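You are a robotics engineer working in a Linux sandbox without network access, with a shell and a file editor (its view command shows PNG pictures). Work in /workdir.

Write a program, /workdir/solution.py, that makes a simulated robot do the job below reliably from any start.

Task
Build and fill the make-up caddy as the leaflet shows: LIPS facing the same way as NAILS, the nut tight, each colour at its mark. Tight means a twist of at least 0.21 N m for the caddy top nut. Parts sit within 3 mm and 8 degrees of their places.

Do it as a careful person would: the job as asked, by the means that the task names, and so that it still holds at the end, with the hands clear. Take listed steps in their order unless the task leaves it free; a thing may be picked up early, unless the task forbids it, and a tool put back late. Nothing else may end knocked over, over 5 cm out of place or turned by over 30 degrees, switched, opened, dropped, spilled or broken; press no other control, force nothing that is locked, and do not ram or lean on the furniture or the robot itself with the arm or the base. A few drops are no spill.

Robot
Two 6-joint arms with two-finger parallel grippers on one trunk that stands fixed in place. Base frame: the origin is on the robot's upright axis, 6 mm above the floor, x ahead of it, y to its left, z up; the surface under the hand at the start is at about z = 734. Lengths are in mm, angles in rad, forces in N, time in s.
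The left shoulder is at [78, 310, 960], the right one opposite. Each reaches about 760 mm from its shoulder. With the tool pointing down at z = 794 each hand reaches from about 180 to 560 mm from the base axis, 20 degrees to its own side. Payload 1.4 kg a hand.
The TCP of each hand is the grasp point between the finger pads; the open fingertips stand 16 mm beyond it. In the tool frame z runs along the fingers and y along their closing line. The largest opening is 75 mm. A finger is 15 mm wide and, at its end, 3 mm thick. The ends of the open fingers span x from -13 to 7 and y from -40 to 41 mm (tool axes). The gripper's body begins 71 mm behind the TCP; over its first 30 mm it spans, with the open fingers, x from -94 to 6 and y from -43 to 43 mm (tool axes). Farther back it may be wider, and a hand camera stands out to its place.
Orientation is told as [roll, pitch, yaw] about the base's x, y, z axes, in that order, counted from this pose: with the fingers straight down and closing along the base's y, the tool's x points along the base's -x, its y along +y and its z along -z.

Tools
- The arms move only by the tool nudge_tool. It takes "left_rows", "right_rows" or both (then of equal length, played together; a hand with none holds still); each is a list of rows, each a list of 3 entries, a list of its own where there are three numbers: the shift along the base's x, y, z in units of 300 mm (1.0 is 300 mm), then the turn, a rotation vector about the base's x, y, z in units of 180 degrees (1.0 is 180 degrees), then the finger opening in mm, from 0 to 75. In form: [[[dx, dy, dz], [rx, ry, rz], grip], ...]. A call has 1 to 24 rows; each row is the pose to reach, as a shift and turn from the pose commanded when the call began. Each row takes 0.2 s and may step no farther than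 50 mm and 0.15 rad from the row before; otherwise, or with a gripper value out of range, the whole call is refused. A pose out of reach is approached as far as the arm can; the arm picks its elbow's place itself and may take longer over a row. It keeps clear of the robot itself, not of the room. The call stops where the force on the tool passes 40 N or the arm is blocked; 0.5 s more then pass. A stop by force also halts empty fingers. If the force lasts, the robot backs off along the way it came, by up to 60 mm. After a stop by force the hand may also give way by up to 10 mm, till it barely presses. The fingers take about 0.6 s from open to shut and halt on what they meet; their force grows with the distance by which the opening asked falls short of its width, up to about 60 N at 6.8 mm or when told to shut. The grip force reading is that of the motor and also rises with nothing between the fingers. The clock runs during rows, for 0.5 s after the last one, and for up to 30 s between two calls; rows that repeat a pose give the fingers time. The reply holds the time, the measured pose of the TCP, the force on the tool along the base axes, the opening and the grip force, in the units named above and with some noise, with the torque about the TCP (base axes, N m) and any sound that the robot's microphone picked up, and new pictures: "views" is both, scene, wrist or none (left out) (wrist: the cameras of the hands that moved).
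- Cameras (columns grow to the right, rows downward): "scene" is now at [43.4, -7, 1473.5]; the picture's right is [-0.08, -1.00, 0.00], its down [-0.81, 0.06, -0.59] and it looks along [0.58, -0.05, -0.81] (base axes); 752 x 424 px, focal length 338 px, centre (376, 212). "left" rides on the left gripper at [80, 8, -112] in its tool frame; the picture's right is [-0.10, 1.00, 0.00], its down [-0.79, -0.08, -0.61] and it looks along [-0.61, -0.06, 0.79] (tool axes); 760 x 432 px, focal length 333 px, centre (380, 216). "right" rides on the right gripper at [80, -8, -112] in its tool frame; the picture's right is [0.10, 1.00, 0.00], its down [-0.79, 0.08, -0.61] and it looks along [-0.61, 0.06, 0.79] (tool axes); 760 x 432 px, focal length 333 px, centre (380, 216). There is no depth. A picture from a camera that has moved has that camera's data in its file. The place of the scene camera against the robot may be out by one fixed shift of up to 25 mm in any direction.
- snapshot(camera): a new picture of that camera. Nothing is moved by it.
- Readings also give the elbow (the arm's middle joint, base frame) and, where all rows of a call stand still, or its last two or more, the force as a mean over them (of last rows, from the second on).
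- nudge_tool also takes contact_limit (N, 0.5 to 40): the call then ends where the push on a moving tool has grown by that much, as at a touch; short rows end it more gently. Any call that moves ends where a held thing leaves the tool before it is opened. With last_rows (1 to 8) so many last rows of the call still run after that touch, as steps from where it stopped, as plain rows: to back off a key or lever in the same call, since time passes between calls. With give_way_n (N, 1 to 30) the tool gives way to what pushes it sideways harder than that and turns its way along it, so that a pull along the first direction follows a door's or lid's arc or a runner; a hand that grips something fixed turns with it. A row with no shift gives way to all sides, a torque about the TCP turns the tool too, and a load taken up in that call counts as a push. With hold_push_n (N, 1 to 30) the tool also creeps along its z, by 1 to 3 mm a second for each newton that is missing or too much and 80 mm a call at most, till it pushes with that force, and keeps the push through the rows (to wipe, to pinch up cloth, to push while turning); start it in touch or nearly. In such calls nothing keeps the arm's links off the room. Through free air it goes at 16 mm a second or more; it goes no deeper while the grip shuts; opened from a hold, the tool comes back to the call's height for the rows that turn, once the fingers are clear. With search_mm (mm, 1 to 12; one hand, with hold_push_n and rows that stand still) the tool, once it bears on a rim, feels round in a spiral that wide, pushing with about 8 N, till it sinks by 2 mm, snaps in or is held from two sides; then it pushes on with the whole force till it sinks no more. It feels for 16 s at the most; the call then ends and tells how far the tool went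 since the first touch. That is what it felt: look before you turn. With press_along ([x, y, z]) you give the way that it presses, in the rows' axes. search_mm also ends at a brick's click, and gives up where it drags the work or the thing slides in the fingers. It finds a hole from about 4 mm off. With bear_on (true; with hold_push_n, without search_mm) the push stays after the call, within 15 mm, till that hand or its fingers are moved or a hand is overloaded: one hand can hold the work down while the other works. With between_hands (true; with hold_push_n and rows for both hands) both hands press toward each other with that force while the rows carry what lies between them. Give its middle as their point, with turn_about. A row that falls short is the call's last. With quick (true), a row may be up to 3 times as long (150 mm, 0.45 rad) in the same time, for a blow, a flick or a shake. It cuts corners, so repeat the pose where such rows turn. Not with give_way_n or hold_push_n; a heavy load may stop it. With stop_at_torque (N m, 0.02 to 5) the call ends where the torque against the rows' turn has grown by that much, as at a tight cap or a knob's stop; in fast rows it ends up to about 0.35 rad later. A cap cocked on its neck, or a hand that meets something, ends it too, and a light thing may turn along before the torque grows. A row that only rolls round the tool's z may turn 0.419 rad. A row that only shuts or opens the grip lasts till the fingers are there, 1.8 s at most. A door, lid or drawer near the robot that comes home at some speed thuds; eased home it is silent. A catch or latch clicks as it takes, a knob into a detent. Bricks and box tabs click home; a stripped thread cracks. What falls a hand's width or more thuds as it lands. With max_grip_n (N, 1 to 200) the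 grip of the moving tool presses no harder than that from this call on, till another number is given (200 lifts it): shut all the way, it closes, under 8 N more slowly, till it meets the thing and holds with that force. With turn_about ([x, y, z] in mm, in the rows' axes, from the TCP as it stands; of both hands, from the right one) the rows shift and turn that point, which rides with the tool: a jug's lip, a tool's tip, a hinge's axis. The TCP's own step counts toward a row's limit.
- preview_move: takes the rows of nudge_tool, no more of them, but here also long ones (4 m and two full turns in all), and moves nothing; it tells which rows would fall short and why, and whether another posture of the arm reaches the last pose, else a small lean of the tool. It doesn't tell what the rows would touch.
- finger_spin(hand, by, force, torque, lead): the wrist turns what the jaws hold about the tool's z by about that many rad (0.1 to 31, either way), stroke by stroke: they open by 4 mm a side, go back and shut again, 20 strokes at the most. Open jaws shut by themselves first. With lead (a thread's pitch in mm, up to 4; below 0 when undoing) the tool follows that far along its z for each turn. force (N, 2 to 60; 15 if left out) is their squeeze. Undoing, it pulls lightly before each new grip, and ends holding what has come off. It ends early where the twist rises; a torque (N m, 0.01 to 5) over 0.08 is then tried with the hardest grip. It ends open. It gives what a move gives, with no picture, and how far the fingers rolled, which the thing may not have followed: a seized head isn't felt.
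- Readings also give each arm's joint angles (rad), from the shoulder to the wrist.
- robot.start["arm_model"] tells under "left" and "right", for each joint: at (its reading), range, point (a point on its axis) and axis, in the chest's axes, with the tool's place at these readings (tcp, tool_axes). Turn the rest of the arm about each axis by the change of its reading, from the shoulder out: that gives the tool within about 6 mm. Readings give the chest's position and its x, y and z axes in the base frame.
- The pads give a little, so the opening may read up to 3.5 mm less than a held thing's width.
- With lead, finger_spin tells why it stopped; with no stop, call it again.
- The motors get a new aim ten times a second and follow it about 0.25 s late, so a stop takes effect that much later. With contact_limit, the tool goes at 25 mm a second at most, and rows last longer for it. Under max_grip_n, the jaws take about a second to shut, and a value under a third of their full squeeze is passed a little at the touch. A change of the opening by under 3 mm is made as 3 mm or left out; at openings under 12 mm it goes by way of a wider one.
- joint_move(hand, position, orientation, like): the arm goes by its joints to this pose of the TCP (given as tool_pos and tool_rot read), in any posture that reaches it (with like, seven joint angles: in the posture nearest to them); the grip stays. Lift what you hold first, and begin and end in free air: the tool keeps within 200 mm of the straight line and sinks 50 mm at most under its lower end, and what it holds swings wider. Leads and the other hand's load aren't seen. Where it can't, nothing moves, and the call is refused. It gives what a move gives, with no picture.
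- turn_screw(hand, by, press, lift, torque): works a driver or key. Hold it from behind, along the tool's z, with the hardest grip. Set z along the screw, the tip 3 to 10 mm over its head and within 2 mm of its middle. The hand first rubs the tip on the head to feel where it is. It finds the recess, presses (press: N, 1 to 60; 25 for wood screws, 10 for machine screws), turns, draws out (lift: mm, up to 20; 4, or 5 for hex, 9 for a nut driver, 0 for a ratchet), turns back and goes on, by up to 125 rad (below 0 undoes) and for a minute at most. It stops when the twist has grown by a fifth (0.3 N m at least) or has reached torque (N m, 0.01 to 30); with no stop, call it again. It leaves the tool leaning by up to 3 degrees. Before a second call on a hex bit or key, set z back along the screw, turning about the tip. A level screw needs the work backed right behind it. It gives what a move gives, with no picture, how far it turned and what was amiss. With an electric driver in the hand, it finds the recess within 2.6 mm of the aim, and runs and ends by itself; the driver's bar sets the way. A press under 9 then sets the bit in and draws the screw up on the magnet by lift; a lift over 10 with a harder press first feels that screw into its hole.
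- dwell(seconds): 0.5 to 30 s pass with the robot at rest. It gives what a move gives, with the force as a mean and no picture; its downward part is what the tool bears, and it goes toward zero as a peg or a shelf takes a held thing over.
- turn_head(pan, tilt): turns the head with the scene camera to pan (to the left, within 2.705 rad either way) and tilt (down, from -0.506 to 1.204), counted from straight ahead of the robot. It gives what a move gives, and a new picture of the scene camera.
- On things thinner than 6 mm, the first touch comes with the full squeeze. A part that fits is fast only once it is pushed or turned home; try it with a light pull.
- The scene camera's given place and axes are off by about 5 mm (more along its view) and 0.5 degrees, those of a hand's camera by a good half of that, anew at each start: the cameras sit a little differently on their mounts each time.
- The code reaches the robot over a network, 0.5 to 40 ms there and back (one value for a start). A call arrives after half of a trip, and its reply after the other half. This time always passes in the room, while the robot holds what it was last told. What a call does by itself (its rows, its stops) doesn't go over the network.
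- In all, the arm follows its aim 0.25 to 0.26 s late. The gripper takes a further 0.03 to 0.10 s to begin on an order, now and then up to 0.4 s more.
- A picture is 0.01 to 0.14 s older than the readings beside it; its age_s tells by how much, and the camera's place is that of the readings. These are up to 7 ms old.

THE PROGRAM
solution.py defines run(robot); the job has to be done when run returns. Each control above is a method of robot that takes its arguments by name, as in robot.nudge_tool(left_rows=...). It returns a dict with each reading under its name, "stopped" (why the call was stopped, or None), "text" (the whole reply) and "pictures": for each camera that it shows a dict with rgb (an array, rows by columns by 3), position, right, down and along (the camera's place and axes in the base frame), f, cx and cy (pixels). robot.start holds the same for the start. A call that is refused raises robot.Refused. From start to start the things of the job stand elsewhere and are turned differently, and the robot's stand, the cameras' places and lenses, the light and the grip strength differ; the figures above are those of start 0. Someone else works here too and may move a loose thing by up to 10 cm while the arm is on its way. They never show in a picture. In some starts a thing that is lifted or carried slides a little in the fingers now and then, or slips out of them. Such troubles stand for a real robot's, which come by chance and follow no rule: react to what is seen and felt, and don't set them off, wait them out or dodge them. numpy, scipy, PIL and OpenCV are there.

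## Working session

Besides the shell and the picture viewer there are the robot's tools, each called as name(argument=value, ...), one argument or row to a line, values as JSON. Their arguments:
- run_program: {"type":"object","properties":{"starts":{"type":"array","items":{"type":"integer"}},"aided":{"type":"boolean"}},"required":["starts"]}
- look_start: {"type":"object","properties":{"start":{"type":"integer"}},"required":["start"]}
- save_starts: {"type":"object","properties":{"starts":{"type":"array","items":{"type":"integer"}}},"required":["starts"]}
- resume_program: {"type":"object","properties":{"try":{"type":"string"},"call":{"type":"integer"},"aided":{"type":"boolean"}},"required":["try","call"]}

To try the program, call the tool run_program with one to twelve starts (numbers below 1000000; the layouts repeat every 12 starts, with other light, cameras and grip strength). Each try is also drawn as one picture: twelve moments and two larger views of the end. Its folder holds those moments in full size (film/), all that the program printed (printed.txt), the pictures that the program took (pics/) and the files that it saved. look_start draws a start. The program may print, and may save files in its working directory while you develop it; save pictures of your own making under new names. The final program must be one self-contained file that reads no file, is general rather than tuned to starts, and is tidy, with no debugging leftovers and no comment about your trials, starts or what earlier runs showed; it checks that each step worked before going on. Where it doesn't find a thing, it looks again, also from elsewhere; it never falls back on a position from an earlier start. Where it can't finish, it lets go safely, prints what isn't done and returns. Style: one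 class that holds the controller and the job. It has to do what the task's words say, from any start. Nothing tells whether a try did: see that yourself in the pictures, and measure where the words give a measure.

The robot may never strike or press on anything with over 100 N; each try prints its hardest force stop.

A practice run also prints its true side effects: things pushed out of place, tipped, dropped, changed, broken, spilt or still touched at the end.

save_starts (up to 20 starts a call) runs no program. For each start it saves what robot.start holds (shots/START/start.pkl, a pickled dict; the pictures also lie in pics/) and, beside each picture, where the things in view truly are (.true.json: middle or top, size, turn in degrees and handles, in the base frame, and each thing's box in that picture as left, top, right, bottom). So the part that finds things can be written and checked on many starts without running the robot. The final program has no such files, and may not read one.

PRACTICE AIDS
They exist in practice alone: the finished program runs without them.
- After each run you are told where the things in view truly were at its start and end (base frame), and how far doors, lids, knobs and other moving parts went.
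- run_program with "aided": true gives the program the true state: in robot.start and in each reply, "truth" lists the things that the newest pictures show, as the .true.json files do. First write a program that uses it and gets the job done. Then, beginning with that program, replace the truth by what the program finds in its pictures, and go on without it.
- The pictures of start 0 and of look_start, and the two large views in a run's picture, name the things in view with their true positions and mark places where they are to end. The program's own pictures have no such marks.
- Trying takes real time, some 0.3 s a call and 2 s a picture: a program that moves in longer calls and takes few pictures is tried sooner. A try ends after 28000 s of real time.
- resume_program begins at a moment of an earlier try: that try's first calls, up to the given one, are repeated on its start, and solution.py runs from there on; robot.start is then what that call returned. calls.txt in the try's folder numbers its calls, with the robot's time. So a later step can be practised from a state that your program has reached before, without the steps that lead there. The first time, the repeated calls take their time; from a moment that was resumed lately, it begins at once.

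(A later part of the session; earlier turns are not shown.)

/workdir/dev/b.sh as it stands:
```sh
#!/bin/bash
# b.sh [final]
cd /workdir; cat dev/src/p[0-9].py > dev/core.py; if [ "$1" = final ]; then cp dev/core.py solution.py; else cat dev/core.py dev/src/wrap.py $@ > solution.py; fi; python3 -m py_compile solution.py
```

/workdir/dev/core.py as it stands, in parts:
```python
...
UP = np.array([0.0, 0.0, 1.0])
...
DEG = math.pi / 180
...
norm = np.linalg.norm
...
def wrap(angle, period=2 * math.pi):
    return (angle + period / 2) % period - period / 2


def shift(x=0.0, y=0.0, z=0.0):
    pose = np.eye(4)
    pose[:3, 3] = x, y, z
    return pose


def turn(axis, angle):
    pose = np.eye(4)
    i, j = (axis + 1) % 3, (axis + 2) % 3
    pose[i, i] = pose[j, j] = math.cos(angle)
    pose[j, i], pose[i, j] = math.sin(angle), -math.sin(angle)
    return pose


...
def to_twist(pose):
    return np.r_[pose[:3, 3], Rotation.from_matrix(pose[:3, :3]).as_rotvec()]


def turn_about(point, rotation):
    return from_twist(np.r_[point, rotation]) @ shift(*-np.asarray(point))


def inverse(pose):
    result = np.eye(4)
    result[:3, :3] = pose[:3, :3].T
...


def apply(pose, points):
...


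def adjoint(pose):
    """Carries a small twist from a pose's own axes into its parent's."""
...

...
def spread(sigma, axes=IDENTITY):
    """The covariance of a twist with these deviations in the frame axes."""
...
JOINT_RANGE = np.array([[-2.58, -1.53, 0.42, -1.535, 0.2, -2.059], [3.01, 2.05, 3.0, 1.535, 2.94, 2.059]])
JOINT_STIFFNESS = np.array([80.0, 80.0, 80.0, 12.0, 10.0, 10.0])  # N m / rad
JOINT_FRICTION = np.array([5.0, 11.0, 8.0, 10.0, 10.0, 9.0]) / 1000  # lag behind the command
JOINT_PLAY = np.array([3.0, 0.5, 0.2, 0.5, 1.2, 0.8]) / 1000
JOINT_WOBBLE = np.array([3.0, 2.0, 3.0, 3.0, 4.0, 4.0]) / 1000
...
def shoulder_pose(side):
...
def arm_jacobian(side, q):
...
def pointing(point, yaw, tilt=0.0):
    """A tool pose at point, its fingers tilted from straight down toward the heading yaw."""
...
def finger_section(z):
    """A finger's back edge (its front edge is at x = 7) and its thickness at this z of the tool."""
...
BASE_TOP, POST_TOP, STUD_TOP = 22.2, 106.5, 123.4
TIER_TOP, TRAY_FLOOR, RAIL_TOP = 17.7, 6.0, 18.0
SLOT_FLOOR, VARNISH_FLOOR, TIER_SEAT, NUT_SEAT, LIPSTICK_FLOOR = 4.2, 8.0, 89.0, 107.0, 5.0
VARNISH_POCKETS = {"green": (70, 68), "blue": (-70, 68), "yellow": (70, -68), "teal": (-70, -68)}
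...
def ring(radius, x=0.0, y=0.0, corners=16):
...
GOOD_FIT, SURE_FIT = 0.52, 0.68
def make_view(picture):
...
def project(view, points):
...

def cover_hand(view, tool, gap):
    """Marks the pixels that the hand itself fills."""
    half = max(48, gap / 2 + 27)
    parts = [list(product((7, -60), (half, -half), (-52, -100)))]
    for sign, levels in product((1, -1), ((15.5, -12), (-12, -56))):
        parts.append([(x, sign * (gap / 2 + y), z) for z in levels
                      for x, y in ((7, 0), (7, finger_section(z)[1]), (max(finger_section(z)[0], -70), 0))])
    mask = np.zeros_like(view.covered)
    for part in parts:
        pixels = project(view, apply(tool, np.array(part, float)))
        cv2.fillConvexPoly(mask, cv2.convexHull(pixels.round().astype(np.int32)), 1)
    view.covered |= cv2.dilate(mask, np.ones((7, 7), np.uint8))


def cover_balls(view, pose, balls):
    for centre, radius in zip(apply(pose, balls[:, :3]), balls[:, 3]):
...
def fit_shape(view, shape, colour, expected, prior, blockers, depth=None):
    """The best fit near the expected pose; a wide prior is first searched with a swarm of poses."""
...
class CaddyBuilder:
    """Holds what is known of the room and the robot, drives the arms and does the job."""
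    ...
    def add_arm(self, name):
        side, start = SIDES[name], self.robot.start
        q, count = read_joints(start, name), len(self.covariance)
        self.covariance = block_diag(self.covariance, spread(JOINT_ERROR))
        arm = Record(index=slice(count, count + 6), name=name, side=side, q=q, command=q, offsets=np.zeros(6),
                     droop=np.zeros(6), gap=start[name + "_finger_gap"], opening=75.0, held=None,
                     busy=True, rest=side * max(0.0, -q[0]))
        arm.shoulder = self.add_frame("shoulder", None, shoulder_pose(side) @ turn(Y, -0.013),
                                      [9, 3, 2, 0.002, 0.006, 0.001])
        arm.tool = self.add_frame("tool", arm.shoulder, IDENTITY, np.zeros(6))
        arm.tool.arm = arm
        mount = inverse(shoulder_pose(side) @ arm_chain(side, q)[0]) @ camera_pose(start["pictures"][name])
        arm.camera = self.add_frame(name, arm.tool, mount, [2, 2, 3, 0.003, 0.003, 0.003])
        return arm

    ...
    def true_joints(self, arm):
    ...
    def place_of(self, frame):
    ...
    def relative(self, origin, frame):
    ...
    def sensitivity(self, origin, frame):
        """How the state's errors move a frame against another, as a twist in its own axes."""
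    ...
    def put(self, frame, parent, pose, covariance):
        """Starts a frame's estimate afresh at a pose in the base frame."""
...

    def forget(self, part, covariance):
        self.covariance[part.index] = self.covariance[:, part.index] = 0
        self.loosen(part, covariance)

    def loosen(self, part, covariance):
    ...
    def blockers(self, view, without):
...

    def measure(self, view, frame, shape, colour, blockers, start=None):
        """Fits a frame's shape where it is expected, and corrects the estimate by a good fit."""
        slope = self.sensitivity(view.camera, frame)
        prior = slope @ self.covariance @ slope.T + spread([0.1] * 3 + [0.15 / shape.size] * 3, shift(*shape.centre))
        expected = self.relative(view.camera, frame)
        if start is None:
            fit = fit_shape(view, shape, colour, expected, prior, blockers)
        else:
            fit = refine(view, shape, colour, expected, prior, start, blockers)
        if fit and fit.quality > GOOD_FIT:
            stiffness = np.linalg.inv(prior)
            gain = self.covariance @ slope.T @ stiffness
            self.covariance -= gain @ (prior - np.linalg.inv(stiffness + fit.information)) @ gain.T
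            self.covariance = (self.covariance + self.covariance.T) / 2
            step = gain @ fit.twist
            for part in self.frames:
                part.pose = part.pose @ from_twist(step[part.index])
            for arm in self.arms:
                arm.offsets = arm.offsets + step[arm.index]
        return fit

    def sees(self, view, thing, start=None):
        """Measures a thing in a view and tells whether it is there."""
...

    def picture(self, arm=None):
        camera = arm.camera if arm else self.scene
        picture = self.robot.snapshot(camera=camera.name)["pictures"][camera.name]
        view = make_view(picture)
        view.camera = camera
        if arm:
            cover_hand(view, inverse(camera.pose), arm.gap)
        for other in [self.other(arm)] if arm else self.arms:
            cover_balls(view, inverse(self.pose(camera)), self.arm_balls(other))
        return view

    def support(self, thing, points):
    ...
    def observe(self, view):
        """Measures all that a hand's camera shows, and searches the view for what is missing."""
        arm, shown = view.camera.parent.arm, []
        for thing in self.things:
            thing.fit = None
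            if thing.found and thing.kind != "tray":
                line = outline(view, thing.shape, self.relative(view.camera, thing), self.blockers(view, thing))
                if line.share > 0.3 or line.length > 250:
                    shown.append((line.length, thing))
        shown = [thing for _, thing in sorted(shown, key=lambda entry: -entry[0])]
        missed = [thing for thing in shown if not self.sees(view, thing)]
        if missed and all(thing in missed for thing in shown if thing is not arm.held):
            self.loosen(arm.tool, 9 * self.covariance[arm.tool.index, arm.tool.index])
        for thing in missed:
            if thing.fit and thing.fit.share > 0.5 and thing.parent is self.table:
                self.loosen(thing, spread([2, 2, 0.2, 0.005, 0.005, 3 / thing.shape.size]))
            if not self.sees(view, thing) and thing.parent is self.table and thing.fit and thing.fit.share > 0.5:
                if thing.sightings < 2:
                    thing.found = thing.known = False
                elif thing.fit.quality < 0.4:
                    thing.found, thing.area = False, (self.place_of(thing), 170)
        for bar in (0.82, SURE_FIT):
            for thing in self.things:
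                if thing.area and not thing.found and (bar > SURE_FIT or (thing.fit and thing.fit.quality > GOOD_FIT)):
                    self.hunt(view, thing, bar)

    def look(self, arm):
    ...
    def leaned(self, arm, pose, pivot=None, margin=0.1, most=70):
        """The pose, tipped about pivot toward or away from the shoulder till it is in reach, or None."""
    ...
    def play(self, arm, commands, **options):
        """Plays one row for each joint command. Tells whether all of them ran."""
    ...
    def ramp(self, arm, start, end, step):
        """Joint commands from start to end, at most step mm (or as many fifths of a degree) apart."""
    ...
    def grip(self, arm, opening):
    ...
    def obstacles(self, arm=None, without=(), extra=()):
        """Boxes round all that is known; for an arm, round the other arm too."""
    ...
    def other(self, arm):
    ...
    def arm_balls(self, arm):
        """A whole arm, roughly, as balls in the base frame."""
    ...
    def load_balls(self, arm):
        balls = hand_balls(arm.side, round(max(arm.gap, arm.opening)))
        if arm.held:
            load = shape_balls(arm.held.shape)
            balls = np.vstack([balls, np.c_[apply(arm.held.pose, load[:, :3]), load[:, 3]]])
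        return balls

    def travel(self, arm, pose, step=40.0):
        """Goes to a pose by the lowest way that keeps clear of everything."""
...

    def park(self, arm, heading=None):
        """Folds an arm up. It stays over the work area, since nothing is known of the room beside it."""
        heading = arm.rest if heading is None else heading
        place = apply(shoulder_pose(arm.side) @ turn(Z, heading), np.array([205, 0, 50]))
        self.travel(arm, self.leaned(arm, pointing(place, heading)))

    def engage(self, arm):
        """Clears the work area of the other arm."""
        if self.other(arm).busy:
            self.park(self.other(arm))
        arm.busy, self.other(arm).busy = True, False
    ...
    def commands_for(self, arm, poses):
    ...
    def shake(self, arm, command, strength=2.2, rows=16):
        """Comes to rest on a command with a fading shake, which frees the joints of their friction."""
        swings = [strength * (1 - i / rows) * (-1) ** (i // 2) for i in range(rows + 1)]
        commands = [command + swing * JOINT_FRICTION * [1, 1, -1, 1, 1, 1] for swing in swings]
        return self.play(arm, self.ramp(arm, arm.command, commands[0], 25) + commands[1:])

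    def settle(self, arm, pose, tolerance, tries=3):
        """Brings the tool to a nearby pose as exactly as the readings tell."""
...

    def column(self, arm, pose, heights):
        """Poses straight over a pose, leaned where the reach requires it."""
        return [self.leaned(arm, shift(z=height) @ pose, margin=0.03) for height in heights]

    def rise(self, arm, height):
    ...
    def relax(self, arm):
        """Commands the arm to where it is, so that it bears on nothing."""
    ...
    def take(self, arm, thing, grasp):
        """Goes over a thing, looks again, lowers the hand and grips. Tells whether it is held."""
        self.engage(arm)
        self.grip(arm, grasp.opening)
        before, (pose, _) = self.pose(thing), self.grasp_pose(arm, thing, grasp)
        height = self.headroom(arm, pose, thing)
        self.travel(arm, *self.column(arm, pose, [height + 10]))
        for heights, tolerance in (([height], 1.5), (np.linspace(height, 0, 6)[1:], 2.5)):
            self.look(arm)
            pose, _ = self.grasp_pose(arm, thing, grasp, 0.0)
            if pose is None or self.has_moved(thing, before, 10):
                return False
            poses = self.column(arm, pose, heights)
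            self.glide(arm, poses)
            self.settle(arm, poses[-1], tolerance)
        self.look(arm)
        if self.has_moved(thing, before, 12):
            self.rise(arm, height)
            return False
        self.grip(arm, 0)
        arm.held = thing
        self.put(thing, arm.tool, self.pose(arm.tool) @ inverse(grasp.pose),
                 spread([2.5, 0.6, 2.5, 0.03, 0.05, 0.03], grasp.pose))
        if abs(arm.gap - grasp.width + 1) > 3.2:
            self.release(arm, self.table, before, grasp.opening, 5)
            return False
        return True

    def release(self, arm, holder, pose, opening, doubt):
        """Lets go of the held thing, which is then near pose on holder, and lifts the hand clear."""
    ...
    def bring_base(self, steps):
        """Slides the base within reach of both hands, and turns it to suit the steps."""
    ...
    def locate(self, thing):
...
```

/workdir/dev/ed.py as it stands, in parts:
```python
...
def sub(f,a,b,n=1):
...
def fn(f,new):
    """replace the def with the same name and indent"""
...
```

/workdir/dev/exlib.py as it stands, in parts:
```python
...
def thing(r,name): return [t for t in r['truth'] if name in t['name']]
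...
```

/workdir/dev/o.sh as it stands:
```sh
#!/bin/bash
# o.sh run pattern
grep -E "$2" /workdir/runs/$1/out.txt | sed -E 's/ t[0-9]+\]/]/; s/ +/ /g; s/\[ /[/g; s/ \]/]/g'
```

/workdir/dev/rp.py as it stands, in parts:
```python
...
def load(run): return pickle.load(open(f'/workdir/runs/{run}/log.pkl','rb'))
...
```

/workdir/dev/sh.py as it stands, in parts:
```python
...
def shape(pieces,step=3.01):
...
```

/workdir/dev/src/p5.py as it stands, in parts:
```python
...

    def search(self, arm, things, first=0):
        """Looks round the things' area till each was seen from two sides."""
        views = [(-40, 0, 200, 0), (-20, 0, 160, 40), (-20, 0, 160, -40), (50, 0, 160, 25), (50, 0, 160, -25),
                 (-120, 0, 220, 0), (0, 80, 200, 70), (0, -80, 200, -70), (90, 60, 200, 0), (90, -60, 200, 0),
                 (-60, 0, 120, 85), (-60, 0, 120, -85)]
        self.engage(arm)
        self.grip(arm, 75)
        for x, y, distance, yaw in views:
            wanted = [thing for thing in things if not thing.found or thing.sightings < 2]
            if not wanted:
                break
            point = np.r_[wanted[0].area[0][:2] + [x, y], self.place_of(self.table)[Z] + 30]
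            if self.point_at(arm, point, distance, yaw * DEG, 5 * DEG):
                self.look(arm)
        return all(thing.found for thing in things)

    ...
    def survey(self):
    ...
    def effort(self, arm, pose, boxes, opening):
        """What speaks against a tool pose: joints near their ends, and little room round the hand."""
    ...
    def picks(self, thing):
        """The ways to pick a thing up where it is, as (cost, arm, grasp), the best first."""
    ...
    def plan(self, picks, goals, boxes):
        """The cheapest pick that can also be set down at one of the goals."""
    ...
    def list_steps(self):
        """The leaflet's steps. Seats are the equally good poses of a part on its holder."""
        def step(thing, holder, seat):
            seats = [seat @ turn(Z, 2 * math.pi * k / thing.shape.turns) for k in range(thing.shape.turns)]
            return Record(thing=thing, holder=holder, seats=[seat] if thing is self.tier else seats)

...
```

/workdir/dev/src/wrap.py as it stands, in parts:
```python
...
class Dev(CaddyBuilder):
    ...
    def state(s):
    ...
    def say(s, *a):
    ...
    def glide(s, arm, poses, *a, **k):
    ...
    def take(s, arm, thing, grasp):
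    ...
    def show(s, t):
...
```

View /workdir/v/a.png

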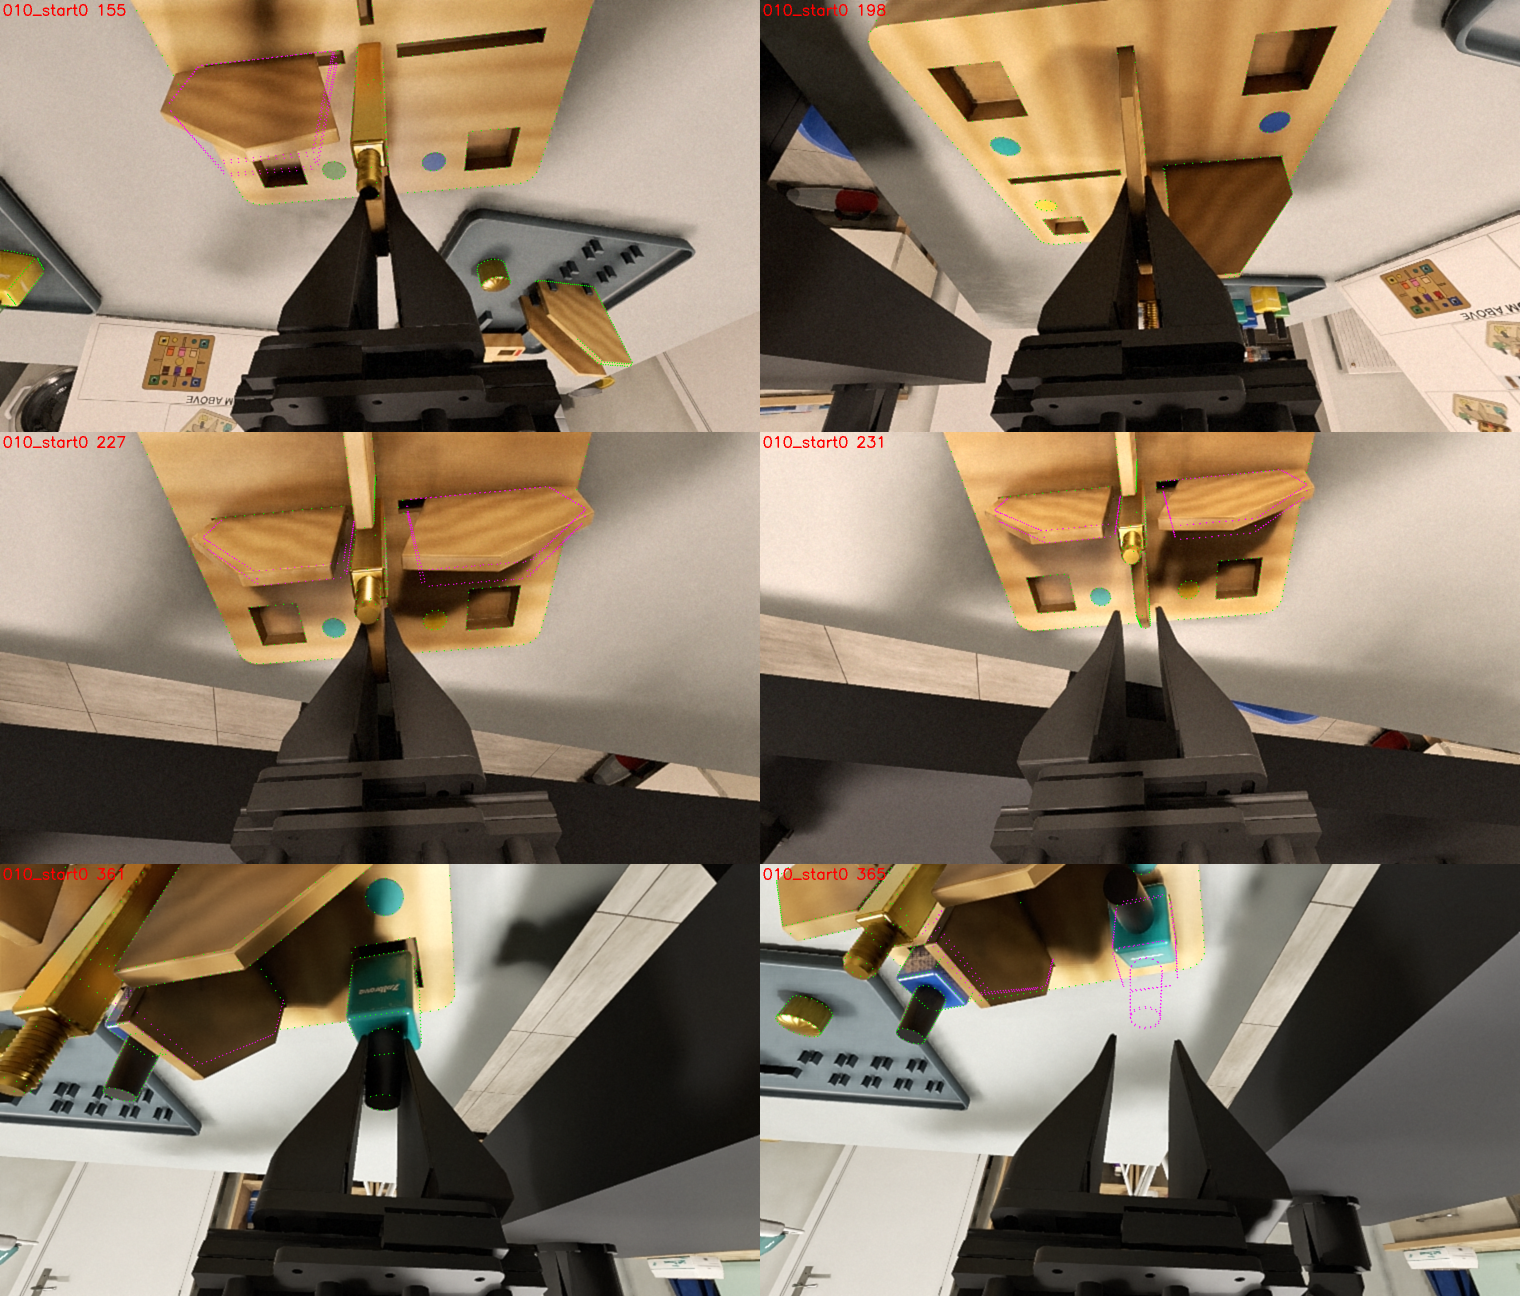

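```bash
cd /workdir/dev
python3 - <<'E'
from ed import *
sub('p2','SLOT_FLOOR, VARNISH_FLOOR, TIER_SEAT, NUT_SEAT, LIPSTICK_FLOOR = 4.2, 8.0, 89.0, 107.0, 5.0',
'''SLOT_FLOOR, VARNISH_FLOOR, TIER_SEAT, NUT_SEAT, LIPSTICK_FLOOR = 8.8, 9.0, 93.5, 111.0, 5.0
# How a part enters its seat, corner first: the seat's depth, and along its x and y the corner's
# place, how far short of the walls it comes down, its dip in degrees and the push toward the walls.
ENTRIES = {"divider": (BASE_TOP - SLOT_FLOOR, (36, 3), (4.5, 1), (5, 0), (2, 1.5)),
           "varnish": (BASE_TOP - VARNISH_FLOOR, (15, 15), (3.5, 3.5), (7, 7), (1.8, 1.8)),
           "lipstick": (TIER_TOP - LIPSTICK_FLOOR, (10, 10), (2.5, 2.5), (8, 8), (1.8, 1.8)),
           "tier": (STUD_TOP - TIER_SEAT, (0, 0), (0, 0), (0, 0), (0, 0)),
           "nut": (STUD_TOP - NUT_SEAT, (0, 0), (0, 0), (0, 0), (0, 0))}''')
fn('p3','''
def cover_hand(view, tool, gap):
    """Marks the pixels that a hand's fingers and their rail fill."""
    half = max(48, gap / 2 + 27)
    parts = [list(product((7, -60), (half, -half), (-52, -100)))]
    for sign, levels in product((1, -1), ((15.5, -12), (-12, -56))):
        parts.append([(x, sign * (gap / 2 + y), z) for z in levels
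                      for x, y in ((7, 0), (7, finger_section(z)[1]), (max(finger_section(z)[0], -70), 0))])
    mask = np.zeros_like(view.covered)
    for part in parts:
        points = apply(tool, np.array(part, float))
        if points[:, Z].min() > 20:
            cv2.fillConvexPoly(mask, cv2.convexHull(project(view, points).round().astype(np.int32)), 1)
    view.covered |= cv2.dilate(mask, np.ones((7, 7), np.uint8))
''')
fn('p4','''
    def picture(self, arm=None):
        camera = arm.camera if arm else self.scene
        view = make_view(self.robot.snapshot(camera=camera.name)["pictures"][camera.name])
        view.camera = camera
        for each in self.arms:
            cover_hand(view, self.relative(camera, each.tool), each.gap)
            if each is not arm:
                cover_balls(view, inverse(self.pose(camera)), self.arm_balls(each)[1 if arm else 0:])
        return view
''')
sub('p4','''    def forget(self, part''','''    def rehang(self, frame, parent):
        """Ties a frame to another parent, keeping what is known of it."""
        change = np.eye(len(self.covariance))
        change[frame.index] = self.sensitivity(parent, frame)
        frame.parent, frame.pose = parent, self.relative(parent, frame)
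        self.covariance = change @ self.covariance @ change.T

    def forget(self, part''')
sub('p4','''    def measure(self, view, frame, shape, colour, blockers, start=None):
        """Fits a frame's shape where it is expected, and corrects the estimate by a good fit."""
        slope = self.sensitivity(view.camera, frame)
        prior = slope @ self.covariance @ slope.T + spread([0.1] * 3 + [0.15 / shape.size] * 3, shift(*shape.centre))
        expected = self.relative(view.camera, frame)
''','''    def expect(self, view, frame, shape):
        """A frame's pose before a camera, the covariance of that pose, and how it depends on the state."""
        slope = self.sensitivity(view.camera, frame)
        floor = spread([0.1] * 3 + [0.15 / shape.size] * 3, shift(*shape.centre))
        return self.relative(view.camera, frame), slope @ self.covariance @ slope.T + floor, slope

    def allow_for(self, view, thing, upset):
        """Loosens a thing's estimate by a covariance if the view fits clearly better with it."""
        (expected, prior, _), blockers = self.expect(view, thing, thing.shape), self.blockers(view, thing)
        calm, moved = (fit_shape(view, thing.shape, thing.colour, expected, covariance, blockers)
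                       for covariance in (prior, prior + upset))
        if calm and moved and moved.quality > max(GOOD_FIT, calm.quality + 0.05):
            self.loosen(thing, upset)

    def measure(self, view, frame, shape, colour, blockers, start=None):
        """Fits a frame's shape where it is expected, and corrects the estimate by a good fit."""
        expected, prior, slope = self.expect(view, frame, shape)
''')
sub('p4','''        missed = [thing for thing in shown if not self.sees(view, thing)]
''','''        if arm.held:
            self.allow_for(view, arm.held, spread([4, 0.2, 4, 0.005, 0.12, 0.005], arm.grasp.pose))
        missed = [thing for thing in shown if not self.sees(view, thing)]
''')
sub('p4','opening=75.0, held=None,','opening=75.0, held=None, grasp=None,')
fn('p4','''
    def park(self, arm, heading=None):
        """Folds an arm up, its camera toward the base. It stays over the table, where the room is known."""
        heading = arm.rest if heading is None else heading
        place = apply(shoulder_pose(arm.side) @ turn(Z, heading), np.array([205, 0, 50]))
        x, y, _ = self.place_of(self.base) - place
        roll = np.clip(wrap(math.atan2(y, x) - heading), -1.3, 1.3) if self.base.sightings > 3 else 0.0
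        pose = pointing(place, heading) @ turn_about((-44, 0, 0), -roll * UP)
        self.travel(arm, self.leaned(arm, pose))
''')
sub('p5','def search(self, arm, things, first=0)','def search(self, arm, things)')
sub('p5','seats=[seat] if thing is self.tier else seats)','seats=[seat] if thing is self.tier else seats, done=False)')
sub('p6','''        self.grip(arm, 0)
        arm.held = thing
        self.put(thing, arm.tool, self.pose(arm.tool) @ inverse(grasp.pose),
                 spread([2.5, 0.6, 2.5, 0.03, 0.05, 0.03], grasp.pose))
        if abs(arm.gap - grasp.width + 1) > 3.2:
            self.release(arm, self.table, before, grasp.opening, 5)
            return False
        return True
''','''        self.clasp(arm, thing, grasp)
        if not self.holds(arm):
            self.release(arm, self.table, before, grasp.opening, 5)
        return arm.held is thing

    def clasp(self, arm, thing, grasp):
        """Shuts the fingers on a thing, which centres it between them."""
        arm.held, arm.grasp = thing, grasp
        self.rehang(thing, arm.tool)
        self.grip(arm, 0)
        thing.pose = shift(y=-(thing.pose @ grasp.pose)[Y, 3]) @ thing.pose
        self.loosen(thing, spread([0.7, 0.5, 0.7, 0.02, 0.015, 0.02], grasp.pose))

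    @staticmethod
    def holds(arm):
        return abs(arm.gap - arm.grasp.width + 1) < 3.2
''')
sub('p6','''    def column(self''','''    def work(self, arm, point, stages):
        """Goes through stages (tool pose, force on point, rows), trembling to keep the joints free."""
        path = [arm.command]
        for pose, force, rows in stages:
            goal = self.commands_for(arm, [pose])[0] + self.push(arm, point, force)
            goal = np.clip(goal, JOINT_RANGE[0] + 0.012, JOINT_RANGE[1] - 0.012)
            path += list(np.linspace(path[-1], goal, 1 + max(rows, len(self.ramp(arm, path[-1], goal, 20))))[1:])
        return self.play(arm, [q + (-1) ** (i // 2) * TREMBLE for i, q in enumerate(path[1:-1])] + path[-1:])

    def column(self''')
sub('p6','swing * JOINT_FRICTION * [1, 1, -1, 1, 1, 1]','swing * TREMBLE')
sub('p1','JOINT_PLAY =','TREMBLE = JOINT_FRICTION * [1, 1, -1, 1, 1, 1]\nJOINT_PLAY =')
fn('p6','''
    def push(self, arm, point, force):
        """What must be added to the command for the tool to bear on a point with a force."""
        wrench = adjoint(arm.shoulder.pose).T @ np.r_[force, np.cross(point, force)]
        return wrench @ arm_jacobian(arm.side, self.true_joints(arm)) / 1000 / JOINT_STIFFNESS
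''')
E
cat > src/p7.py <<'E'

    # ------------------------------------------------------------ putting parts in

    def offset(self, step):
        """The twist from the nearest of a step's seats to its part."""
        pose = self.relative(step.holder, step.thing)
        return min((to_twist(inverse(seat) @ pose) for seat in step.seats), key=lambda twist: norm(twist[3:]))

    def entry(self, step, seat, signs, height, back=0.0, dip=0.0):
        """The tool's pose with the held part over its seat, by shares set back from a corner and dipped to it."""
        corner, margin, angles = np.array(ENTRIES[step.thing.kind][1:4]) * signs
        dipped = turn_about(np.r_[corner, 0], dip * DEG * np.array([-angles[Y], angles[X], 0]))
        return self.pose(step.holder) @ seat @ shift(*-back * margin, height) @ dipped @ inverse(step.thing.pose)

    def corners(self, arm, step, seat):
        """The corners of a seat that the held part can be led into, the handiest first."""
        boxes, depth = self.obstacles(without=[step.thing]), ENTRIES[step.thing.kind][0]
        costs = {signs: sum(self.effort(arm, self.entry(step, seat, signs, height, back, 1), boxes, arm.gap)
                            for height, back in ((depth - 6, 0), (depth + 22, 1)))
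                 + 2 * (step.thing.kind == "divider" and signs[X] < 0) for signs in product((1, -1), repeat=2)}
        return sorted((signs for signs in costs if costs[signs] < math.inf), key=costs.get) or [(0, 0)]

    def watch(self, arm, both=False):
        """Looks at a held part, and tells whether it is still in the fingers."""
        if self.holds(arm):
            self.loosen(arm.held, spread([0.2, 0.1, 0.2, 0.004, 0.008, 0.004], arm.grasp.pose))
            self.loosen(self.base, spread([0.3, 0.3, 0, 0, 0, 0.003]))
            for each in [arm, self.other(arm)][:1 + both]:
                self.look(each)
        return self.holds(arm)

    def hover(self, arm, step, seat, signs, tolerance):
        """Brings the held part just over the mouth of its seat. Tells whether it is still held."""
        depth = ENTRIES[step.thing.kind][0]
        self.travel(arm, self.leaned(arm, self.entry(step, seat, signs, depth + 22, 0, 1), margin=0.03))
        if not self.watch(arm, both=True):
            return False
        self.glide(arm, [self.entry(step, seat, signs, depth + 6, 1, 1)])
        for _ in range(3):
            self.settle(arm, self.entry(step, seat, signs, depth + 4, 1, 1), tolerance)
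            if not self.watch(arm):
                return False
            aim = self.entry(step, seat, signs, depth + 4, 1, 1) @ step.thing.pose
            if norm(self.place_of(step.thing)[:2] - aim[:2, 3]) < tolerance:
                break
        return True

    def press_home(self, arm, step, seat, force):
        """Presses the held part down into its seat, rocking it all round."""
        pose, point = self.entry(step, seat, (0, 0), 0), self.place_of(step.thing)
        stages = [(pose, np.r_[way, -force], 4) for way in ring(1.5, corners=4)]
        self.work(arm, point, stages + [(pose, -force * UP, 4), (pose, -2 * UP, 4)])

    def insert(self, arm, step, seat):
        """Leads a corner of the held part into its seat, rights it and presses it home. Tells whether it sits."""
        depth, corner, _, _, nudge = ENTRIES[step.thing.kind]
        for attempt in range(6):
            corners = self.corners(arm, step, seat)
            signs = np.array(corners[attempt % len(corners)])
            if not self.hover(arm, step, seat, signs, 1.5):
                return False
            axes = self.pose(step.holder) @ seat
            aside = axes[:3, :2] @ (signs * nudge)
            stages = [((depth - 3, 1, 1), -1.2 * UP, 10), ((depth - 4, 0, 1), aside - 1.5 * UP, 14),
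                      ((depth - 6, 0, 0), aside - 2 * UP, 14), ((0, 0, 0), -3 * UP, 10)]
            self.work(arm, apply(axes, np.r_[signs * corner, depth]),
                      [(self.entry(step, seat, signs, *place), force, rows) for place, force, rows in stages])
            for force in (6, 14):
                if self.offset(step)[Z] < depth - 3:
                    self.press_home(arm, step, seat, force)
                if not self.watch(arm):
                    return False
                if self.offset(step)[Z] < 2.2:
                    return True
                if self.offset(step)[Z] > depth - 3:
                    break
            self.relax(arm)
            self.rise(arm, depth + 15 - self.offset(step)[Z])
        return False
E
cat >> src/wrap.py <<'E'
def _off(s, st): e = s.offset(st); return f'{e[:3]} {e[3:] / DEG}'
def _wrap(name, after=None, before=None):
    def f(s, *a, **k):
        before and before(s, *a, **k); r = getattr(CaddyBuilder, name)(s, *a, **k); after and after(s, r, *a, **k); return r
    setattr(Dev, name, f)
def _cur(s): return next((x for x in getattr(s, 'steps', []) if not x.done), None)
_wrap('watch', lambda s, r, arm, both=False: s.say('WATCH', r, _off(s, _cur(s)), 'inhand', to_twist(arm.held.pose @ arm.grasp.pose) * [1, 1, 1, 57, 57, 57], arm.gap))
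_wrap('work', lambda s, r, arm, *a: s.say('WORK', r, _off(s, _cur(s)), 'F', s.robot.last[arm.name + '_contact_force']))
_wrap('hover', None, lambda s, arm, st, seat, signs, tol: s.say('HOVER', st.thing.name, signs))
_wrap('insert', lambda s, r, arm, st, seat: s.say('INSERTED', st.thing.name, r))
def _allow(s, view, thing, upset):
    c = np.trace(s.covariance); CaddyBuilder.allow_for(s, view, thing, upset)
    if np.trace(s.covariance) > c: s.say('UPSET', thing.name)
Dev.allow_for = _allow
def resume(s, run, n):
    ev = pickle.load(open(f'/workdir/runs/{run}/log.pkl', 'rb'))[0]; sh = {t.kind: t.shape for t in s.things}
    st = ev[-1][2] if n == ev[-1][1] else [e for e in ev if e[0] == 'pic' and e[1] == n][0][4]
    s.__dict__.update(st); s.robot.n = n; s.t0 = time.process_time()
    for t in s.things: t.shape = sh[t.kind]
E
cat > x1.py <<'E'

def xrun(s):
    s.survey(); steps = s.steps = s.list_steps(); s.bring_base(steps); s.say('BASE', s.show(s.base))
    for st in steps[:9]:
        t = st.thing; s.locate(t)
        way = s.plan(s.picks(t), [s.pose(st.holder) @ x for x in st.seats], s.obstacles(without=[t]))
        arm = way.arm; seat = st.seats[way.goal]
        if not s.take(arm, t, way.grasp): return
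        s.rise(arm, 30)
        if not s.insert(arm, st, seat): return
        s.release(arm, st.holder, s.pose(st.holder) @ seat, way.grasp.width + 10, .4); s.loosen(t, spread([0, 0, 2, .02, .02, 0])); s.look(arm)
        s.say('END', t.fit and round(t.fit.quality, 2), _off(s, st)); st.done = True
Dev.run = xrun
E
./b.sh dev/x1.py
```

```text
(no output)
```

run_program(
  starts=[0,2],
)

```text
start 0: the program ran to its end; ended at 830 s after 379 calls; force stops 0; side effects: none; picture: runs/011_start0/film.png
truly, at the start (base frame, mm): caddy base middle [544.0, -30.0, 796.0], turned -16.0 degrees; caddy divider middle [478.0, 287.0, 782.0], turned -93.0 degrees; caddy divider middle [513.0, 286.0, 782.0], turned -93.0 degrees; caddy divider middle [548.0, 284.0, 782.0], turned -93.0 degrees; caddy divider middle [583.0, 283.0, 782.0], turned -93.0 degrees; teal nail varnish middle [584.0, -369.0, 777.0], turned -83.0 degrees; yellow nail varnish middle [586.0, -269.0, 777.0], turned -103.0 degrees; blue nail varnish middle [633.0, -420.0, 777.0], turned -76.0 degrees; green nail varnish middle [635.0, -320.0, 777.0], turned -96.0 degrees; caddy top tier middle [720.0, 246.0, 761.0], turned 9.0 degrees; beige square lipstick middle [510.0, -342.0, 777.0], turned -91.0 degrees; pink square lipstick middle [448.0, -406.0, 777.0], turned -91.0 degrees; orange square lipstick middle [511.0, -277.0, 777.0], turned -91.0 degrees; red square lipstick middle [450.0, -341.0, 777.0], turned -91.0 degrees; purple square lipstick middle [508.0, -407.0, 777.0], turned -91.0 degrees; brown square lipstick middle [451.0, -276.0, 777.0], turned -91.0 degrees
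truly, at the end (base frame, mm): caddy base middle [333.0, 27.0, 796.0], turned -76.0 degrees; caddy divider middle [345.0, -22.0, 785.0], turned -76.0 degrees; caddy divider middle [382.0, 40.0, 785.0], turned 14.0 degrees; caddy divider middle [320.0, 76.0, 785.0], turned 104.0 degrees; caddy divider middle [284.0, 15.0, 785.0], turned -166.0 degrees; teal nail varnish middle [250.0, 79.0, 780.0], turned 14.0 degrees; yellow nail varnish middle [284.0, -57.0, 780.0], turned 14.0 degrees; blue nail varnish middle [381.0, 111.0, 780.0], turned -74.0 degrees; green nail varnish middle [416.0, -24.0, 780.0], turned -74.0 degrees; caddy top tier middle [333.0, 28.0, 837.0], turned -76.0 degrees; beige square lipstick middle [510.0, -342.0, 777.0], turned -91.0 degrees; pink square lipstick middle [448.0, -406.0, 777.0], turned -91.0 degrees; orange square lipstick middle [511.0, -277.0, 777.0], turned -91.0 degrees; red square lipstick middle [450.0, -341.0, 777.0], turned -91.0 degrees; purple square lipstick middle [508.0, -407.0, 777.0], turned -91.0 degrees; brown square lipstick middle [451.0, -276.0, 777.0], turned -91.0 degrees

start 2: the program ran to its end; ended at 322 s after 170 calls; force stops 0; side effects: none; picture: runs/011_start2/film.png
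truly, at the start (base frame, mm): caddy base middle [492.0, 22.0, 810.0], turned -158.0 degrees; caddy divider middle [388.0, 367.0, 796.0], turned -84.0 degrees; caddy divider middle [423.0, 371.0, 796.0], turned -84.0 degrees; caddy divider middle [458.0, 374.0, 796.0], turned -84.0 degrees; caddy divider middle [493.0, 378.0, 796.0], turned -84.0 degrees; teal nail varnish middle [634.0, -260.0, 790.0], turned -76.0 degrees; yellow nail varnish middle [624.0, -160.0, 790.0], turned -96.0 degrees; blue nail varnish middle [688.0, -305.0, 790.0], turned -69.0 degrees; green nail varnish middle [679.0, -205.0, 790.0], turned -89.0 degrees; caddy top tier middle [580.0, 343.0, 774.0], turned -99.0 degrees; beige square lipstick middle [557.0, -242.0, 790.0], turned -84.0 degrees; pink square lipstick middle [503.0, -313.0, 790.0], turned -84.0 degrees; orange square lipstick middle [550.0, -178.0, 790.0], turned -84.0 degrees; red square lipstick middle [497.0, -248.0, 790.0], turned -84.0 degrees; purple square lipstick middle [563.0, -307.0, 790.0], turned -84.0 degrees; brown square lipstick middle [491.0, -184.0, 790.0], turned -84.0 degrees
truly, at the end (base frame, mm): caddy base middle [332.0, 18.0, 810.0], turned -157.0 degrees; caddy divider middle [388.0, 367.0, 796.0], turned -84.0 degrees; caddy divider middle [285.0, -1.0, 799.0], turned -157.0 degrees; caddy divider middle [351.0, -28.0, 799.0], turned -67.0 degrees; caddy divider middle [378.0, 38.0, 799.0], turned 23.0 degrees; teal nail varnish middle [634.0, -260.0, 790.0], turned -76.0 degrees; yellow nail varnish middle [624.0, -160.0, 790.0], turned -96.0 degrees; blue nail varnish middle [688.0, -305.0, 790.0], turned -69.0 degrees; green nail varnish middle [679.0, -205.0, 790.0], turned -89.0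 degrees; caddy top tier middle [580.0, 343.0, 774.0], turned -99.0 degrees; beige square lipstick middle [557.0, -242.0, 790.0], turned -84.0 degrees; pink square lipstick middle [503.0, -313.0, 790.0], turned -84.0 degrees; orange square lipstick middle [550.0, -178.0, 790.0], turned -84.0 degrees; red square lipstick middle [497.0, -248.0, 790.0], turned -84.0 degrees; purple square lipstick middle [563.0, -307.0, 790.0], turned -84.0 degrees; brown square lipstick middle [491.0, -184.0, 790.0], turned -84.0 degrees
Traceback (most recent call last):
  File "solution.py", line 1641, in run
    try: d.run()
         ~~~~~^^
  File "solution.py", line 1669, in xrun
    t = st.thing; s.locate(t)
                  ~~~~~~~~^^^
  File "solution.py", line 1500, in locate
    raise RuntimeError(f"the {thing.name} was not found again")
RuntimeError: the divider was not found again
```

```bash
cd /workdir; dev/o.sh 011_start0 'HOVER|WATCH|WORK|END|UPSET|!!' | sed 's/inhand.*//' | cut -c1-120 | awk 'NR<22 || NR>50'; echo; dev/o.sh 011_start2 'TAKE|TOOK|HOVER|END|UPSET|hunt d|!!' | cut -c1-150
```

```text
[127] HOVER divider [1 1]
[130] WATCH True [2.7 -1.7 45.9] [-0.2 4.3 -0.5] 
[135] WATCH True [-3.7 -0.4 21.5] [0. 4.8 -0.2] 
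[137] WORK True [0.3 1.8 0.5] [0.2 0.1 0.3] F [-0.6, -0.8, 3.2]
[138] WORK True [1.4 -0.2 0.7] [0.3 -0.1 -0.1] F [-1.9, 0.9, 2.5]
[139] WATCH True [0.3 0.4 0.6] [0.3 -0.2 -0.1] 
[143] END 0.97 [0. -0.1 0.3] [-0.3 1. -0.2]
[155] HOVER divider [1 1]
[158] WATCH True [-1.1 0.2 43.3] [-0.8 5.5 -0.4] 
[163] WATCH True [-4.3 0.8 20.2] [0.2 5.4 0.2] 
[165] WATCH True [-3.5 -1.7 20.7] [-0.2 4.7 -0.3] 
[167] WORK True [0.9 -0.5 0.1] [0. -0.1 0.] F [0.3, -0.2, 3.8]
[168] WORK True [1.1 -0.7 0.5] [-0.3 -0.2 0.] F [0.5, -0.2, 1.4]
[169] WATCH True [0.7 0. 0.3] [-0.2 -0.1 0.1] 
[173] END 0.97 [0.1 -0.2 1.2] [-0.2 0.8 -0.3]
[185] HOVER divider [1 1]
[189] WATCH True [-0.1 -3.2 45.2] [-1. 5.4 0.8] 
[192] WATCH True [-4.7 -0.7 21.9] [-0.2 5.2 -0.] 
[194] WORK True [0.1 0.4 0.4] [0.2 -0.1 -0.] F [1.2, -0.3, 3.1]
[195] WORK True [-0. -0.3 0.6] [-0.3 0.1 -0.2] F [0.4, -0.4, -0.2]
[196] WATCH True [-0.2 0.1 0.4] [-0.3 -0. -0.3] 
[329] HOVER teal varnish [1 -1]
[333] WATCH True [1.9 -6. 46.4] [6. 5.8 1.1] 
[338] WATCH True [-3.2 2.9 22.1] [6.9 6.8 0.6] 
[340] WORK True [1.5 -0.9 0.9] [0.2 -0.1 0.2] F [0.7, 1.9, 3.1]
[341] WORK True [0.6 -2. 0.9] [0. -0.3 -0.1] F [0.3, -0.1, 3.3]
[342] WATCH True [0.9 -0.5 0.5] [-0.1 0. 0.1] 
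[346] END 0.84 [-0.5 -0.2 0.7] [0.1 0.2 0.1]
[363] HOVER tier [1 1]
[366] WATCH True [-9.4 -2.4 47.5] [-1.4 2. 0.9] 
[371] WATCH True [-1.4 -0.5 32.] [-0.1 0.3 0.1] 
[373] WORK True [-0.5 0. 2.1] [0. -0.1 0.1] F [-0.7, -0.6, -0.4]
[374] WORK True [0.6 -1.1 -0.2] [0.1 0.1 -0.2] F [-1.2, -0.1, 0.4]
[375] WATCH True [0.2 -0.1 1.1] [0.3 -0.2 0.] 
[379] END 0.87 [0.4 0. 0.5] [0.2 -0.2 0.1]

[50] hunt divider True 0.93 [499.6 381.8 753.1] yaw -83.4 tilt 0.0
[50] hunt divider True 0.89 [721.6 369. 747.] yaw 7.7 tilt 0.5
[50] hunt divider True 0.93 [464.7 378. 753.] yaw -83.5 tilt 0.1
[50] hunt divider True 0.91 [429.7 374.1 752.9] yaw -83.5 tilt 0.2
[56] TAKE base left [498.3 24.8 747.1] yaw -157.4 tilt 0.1 tilt 50 [-0. -2.6 51.9]
[68] TOOK True 11.9 [0.4 0.7 1.8 -0.1 1. -0.5]
[82] TAKE divider left [427.5 373.7 752.2] yaw -83.4 tilt 0.2 tilt 5 [-16. 0. 69.7]
[90] TOOK True 5.0 [-0.1 0.5 1.8 0.8 1.5 -1.6]
[91] HOVER divider [1 -1]
[108] END 0.98 [0.1 -0.6 1.5] [-0.4 0.2 -0.3]
[108] TAKE divider left [462.3 377.8 752.4] yaw -83.4 tilt 0.0 tilt 5 [-16. 0. 69.7]
[111] hunt divider False 0.57 
[111] hunt divider False 0.57 
[113] hunt divider False 0.58 
[113] hunt divider False 0.58 
[115] hunt divider False 0.58 
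[115] hunt divider False 0.58 
[116] TOOK True 5.0 [-0.1 0.6 1.6 0.9 1.5 -1.6]
[117] HOVER divider [1 1]
[131] END 0.84 [-0.1 0.1 -1.1] [0. 1.6 -0.2]
[131] TAKE divider left [496.9 381.7 753.1] yaw -83.2 tilt 0.2 tilt 10 [-15.9 0. 69.3]
[134] hunt divider False 0.58 
[134] hunt divider False 0.58 
[137] hunt divider False 0.63 
[137] hunt divider False 0.63 
[139] hunt divider False 0.53 
[139] hunt divider False 0.53 
[140] TOOK True 5.0 [-0.2 0.8 1.4 1. 1.4 -1.6]
[141] HOVER divider [1 1]
[148] hunt divider False 0.4 
[156] hunt divider False 0.51 
[156] END 0.97 [0. -0.1 0.4] [-0.3 1. 0.]
[159] hunt divider False 0.71 
[159] hunt divider True 0.68 [803.9 376.3 746.8] yaw -0.3 tilt 0.8
[168] hunt divider False 0.55 
[168] hunt divider False 0.55 
[170] hunt divider False 0.59 
[170] hunt divider False 0.59 
```

View /workdir/runs/011_start0/film.png

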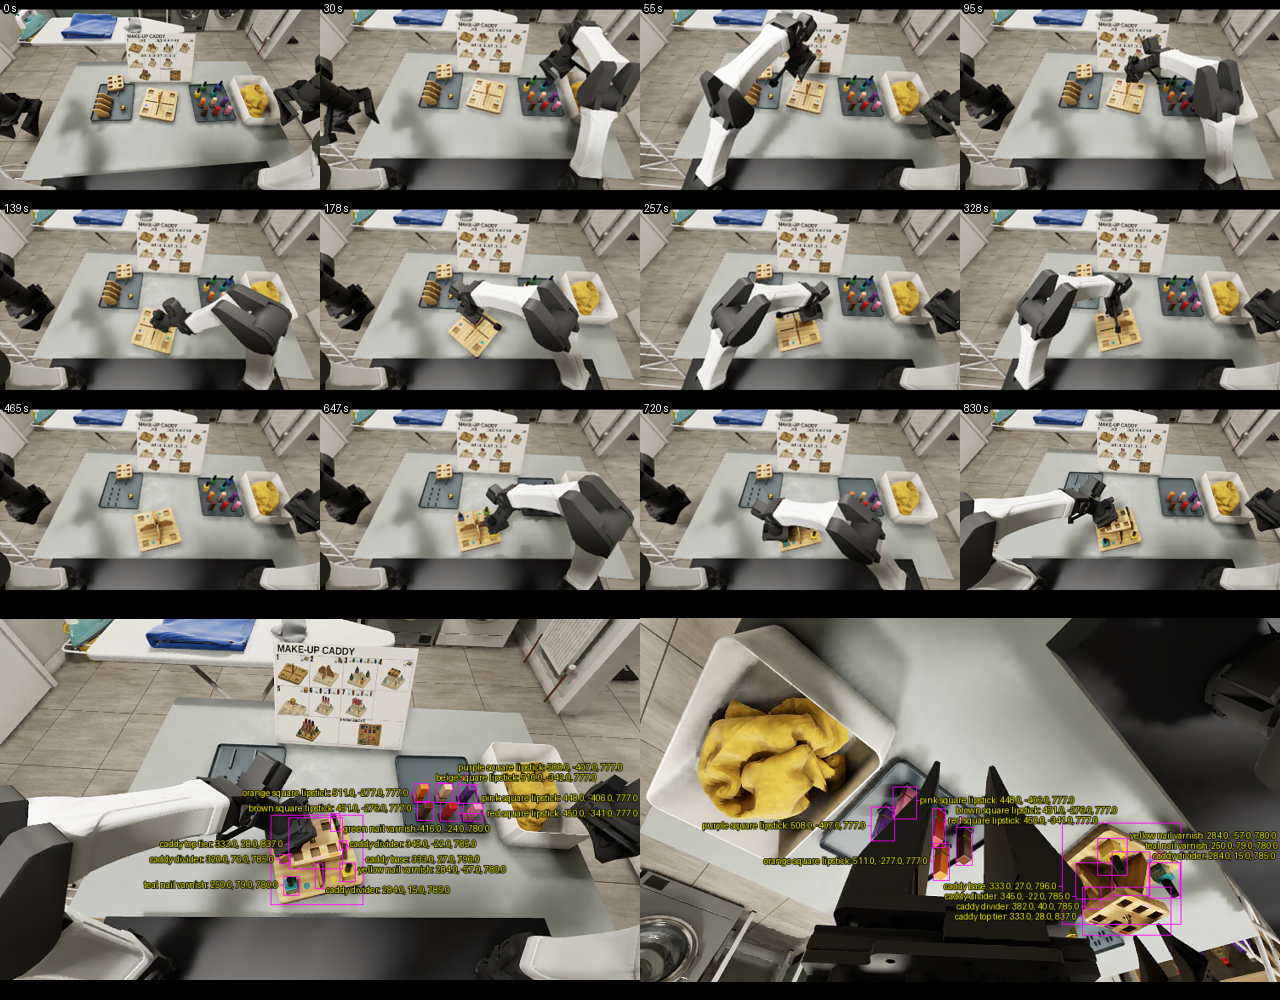

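```bash
cd /workdir; for s in 0 2; do ls -l --time-style=full-iso runs/011_start$s/pics/*.png | awk '{print $7,$9}' | sed -n '1p;30p;$p'; ls -l --time-style=full-iso runs/011_start$s/film.png | awk '{print $7}'; tail -1 runs/011_start$s/out.txt; ls runs/011_start$s/pics/*.png | wc -l; done; dev/o.sh 011_start2 '^\[(50|53|55|56) '; python3 dev/ov.py 011_start2 2 1.0 50 56
```

```text
00:00:00.000000000 runs/011_start0/pics/000_left.png
00:00:00.000000000 runs/011_start0/pics/072_left.png
00:00:00.000000000 runs/011_start0/pics/429_left.png
00:00:00.000000000
[379 t830] cpu 50
111
00:00:00.000000000 runs/011_start2/pics/000_left.png
00:00:00.000000000 runs/011_start2/pics/078_left.png
00:00:00.000000000 runs/011_start2/pics/203_left.png
00:00:00.000000000
[170 t322] cpu 34
64
[50] . l base q0.90 e0.91 p0.97 sh0.60 s1.2 d3.1 r0.3 
[50] hunt tier False 0.94 
[50] . l divider q0.93 e0.93 p0.96 sh1.00 s0.6 d1.2 r3.4 
[50] hunt divider True 0.93 [499.6 381.8 753.1] yaw -83.4 tilt 0.0
[50] . l divider q0.89 e0.90 p0.97 sh0.95 s1.7 d4.7 r2.4 
[50] hunt divider True 0.89 [721.6 369. 747.] yaw 7.7 tilt 0.5
[50] . l divider q0.93 e0.93 p0.98 sh1.00 s0.6 d4.1 r3.5 
[50] hunt divider True 0.93 [464.7 378. 753.] yaw -83.5 tilt 0.1
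[50] . l divider q0.91 e0.92 p0.98 sh1.00 s0.5 d1.7 r3.6 
[50] hunt divider True 0.91 [429.7 374.1 752.9] yaw -83.5 tilt 0.2
[50] . l nut q0.82 e0.82 p0.89 sh1.00 s0.6 d0.8 r15.9 
[50] hunt nut True 0.82 [725.7 277.1 747.] yaw 25.9 tilt 0.1
[50] hunt tier False 0.94 
[56] . l tier q0.86 e0.87 p0.80 sh1.00 s1.1 d0.7 r0.2 
[56] . l divider q0.92 e0.93 p0.98 sh0.93 s1.9 d0.4 r0.2 
[56] . l divider q0.38 e0.40 p0.82 sh1.00 s2.2 d1.1 r0.2 BAD
[56] . l nut q0.71 e0.71 p0.99 sh0.55 s1.3 d0.9 r0.4 
[56] . l divider q0.70 e0.75 p0.97 sh1.00 s3.7 d2.4 r5.0 
[56] TAKE base left [498.3 24.8 747.1] yaw -157.4 tilt 0.1 tilt 50 [-0. -2.6 51.9]
```

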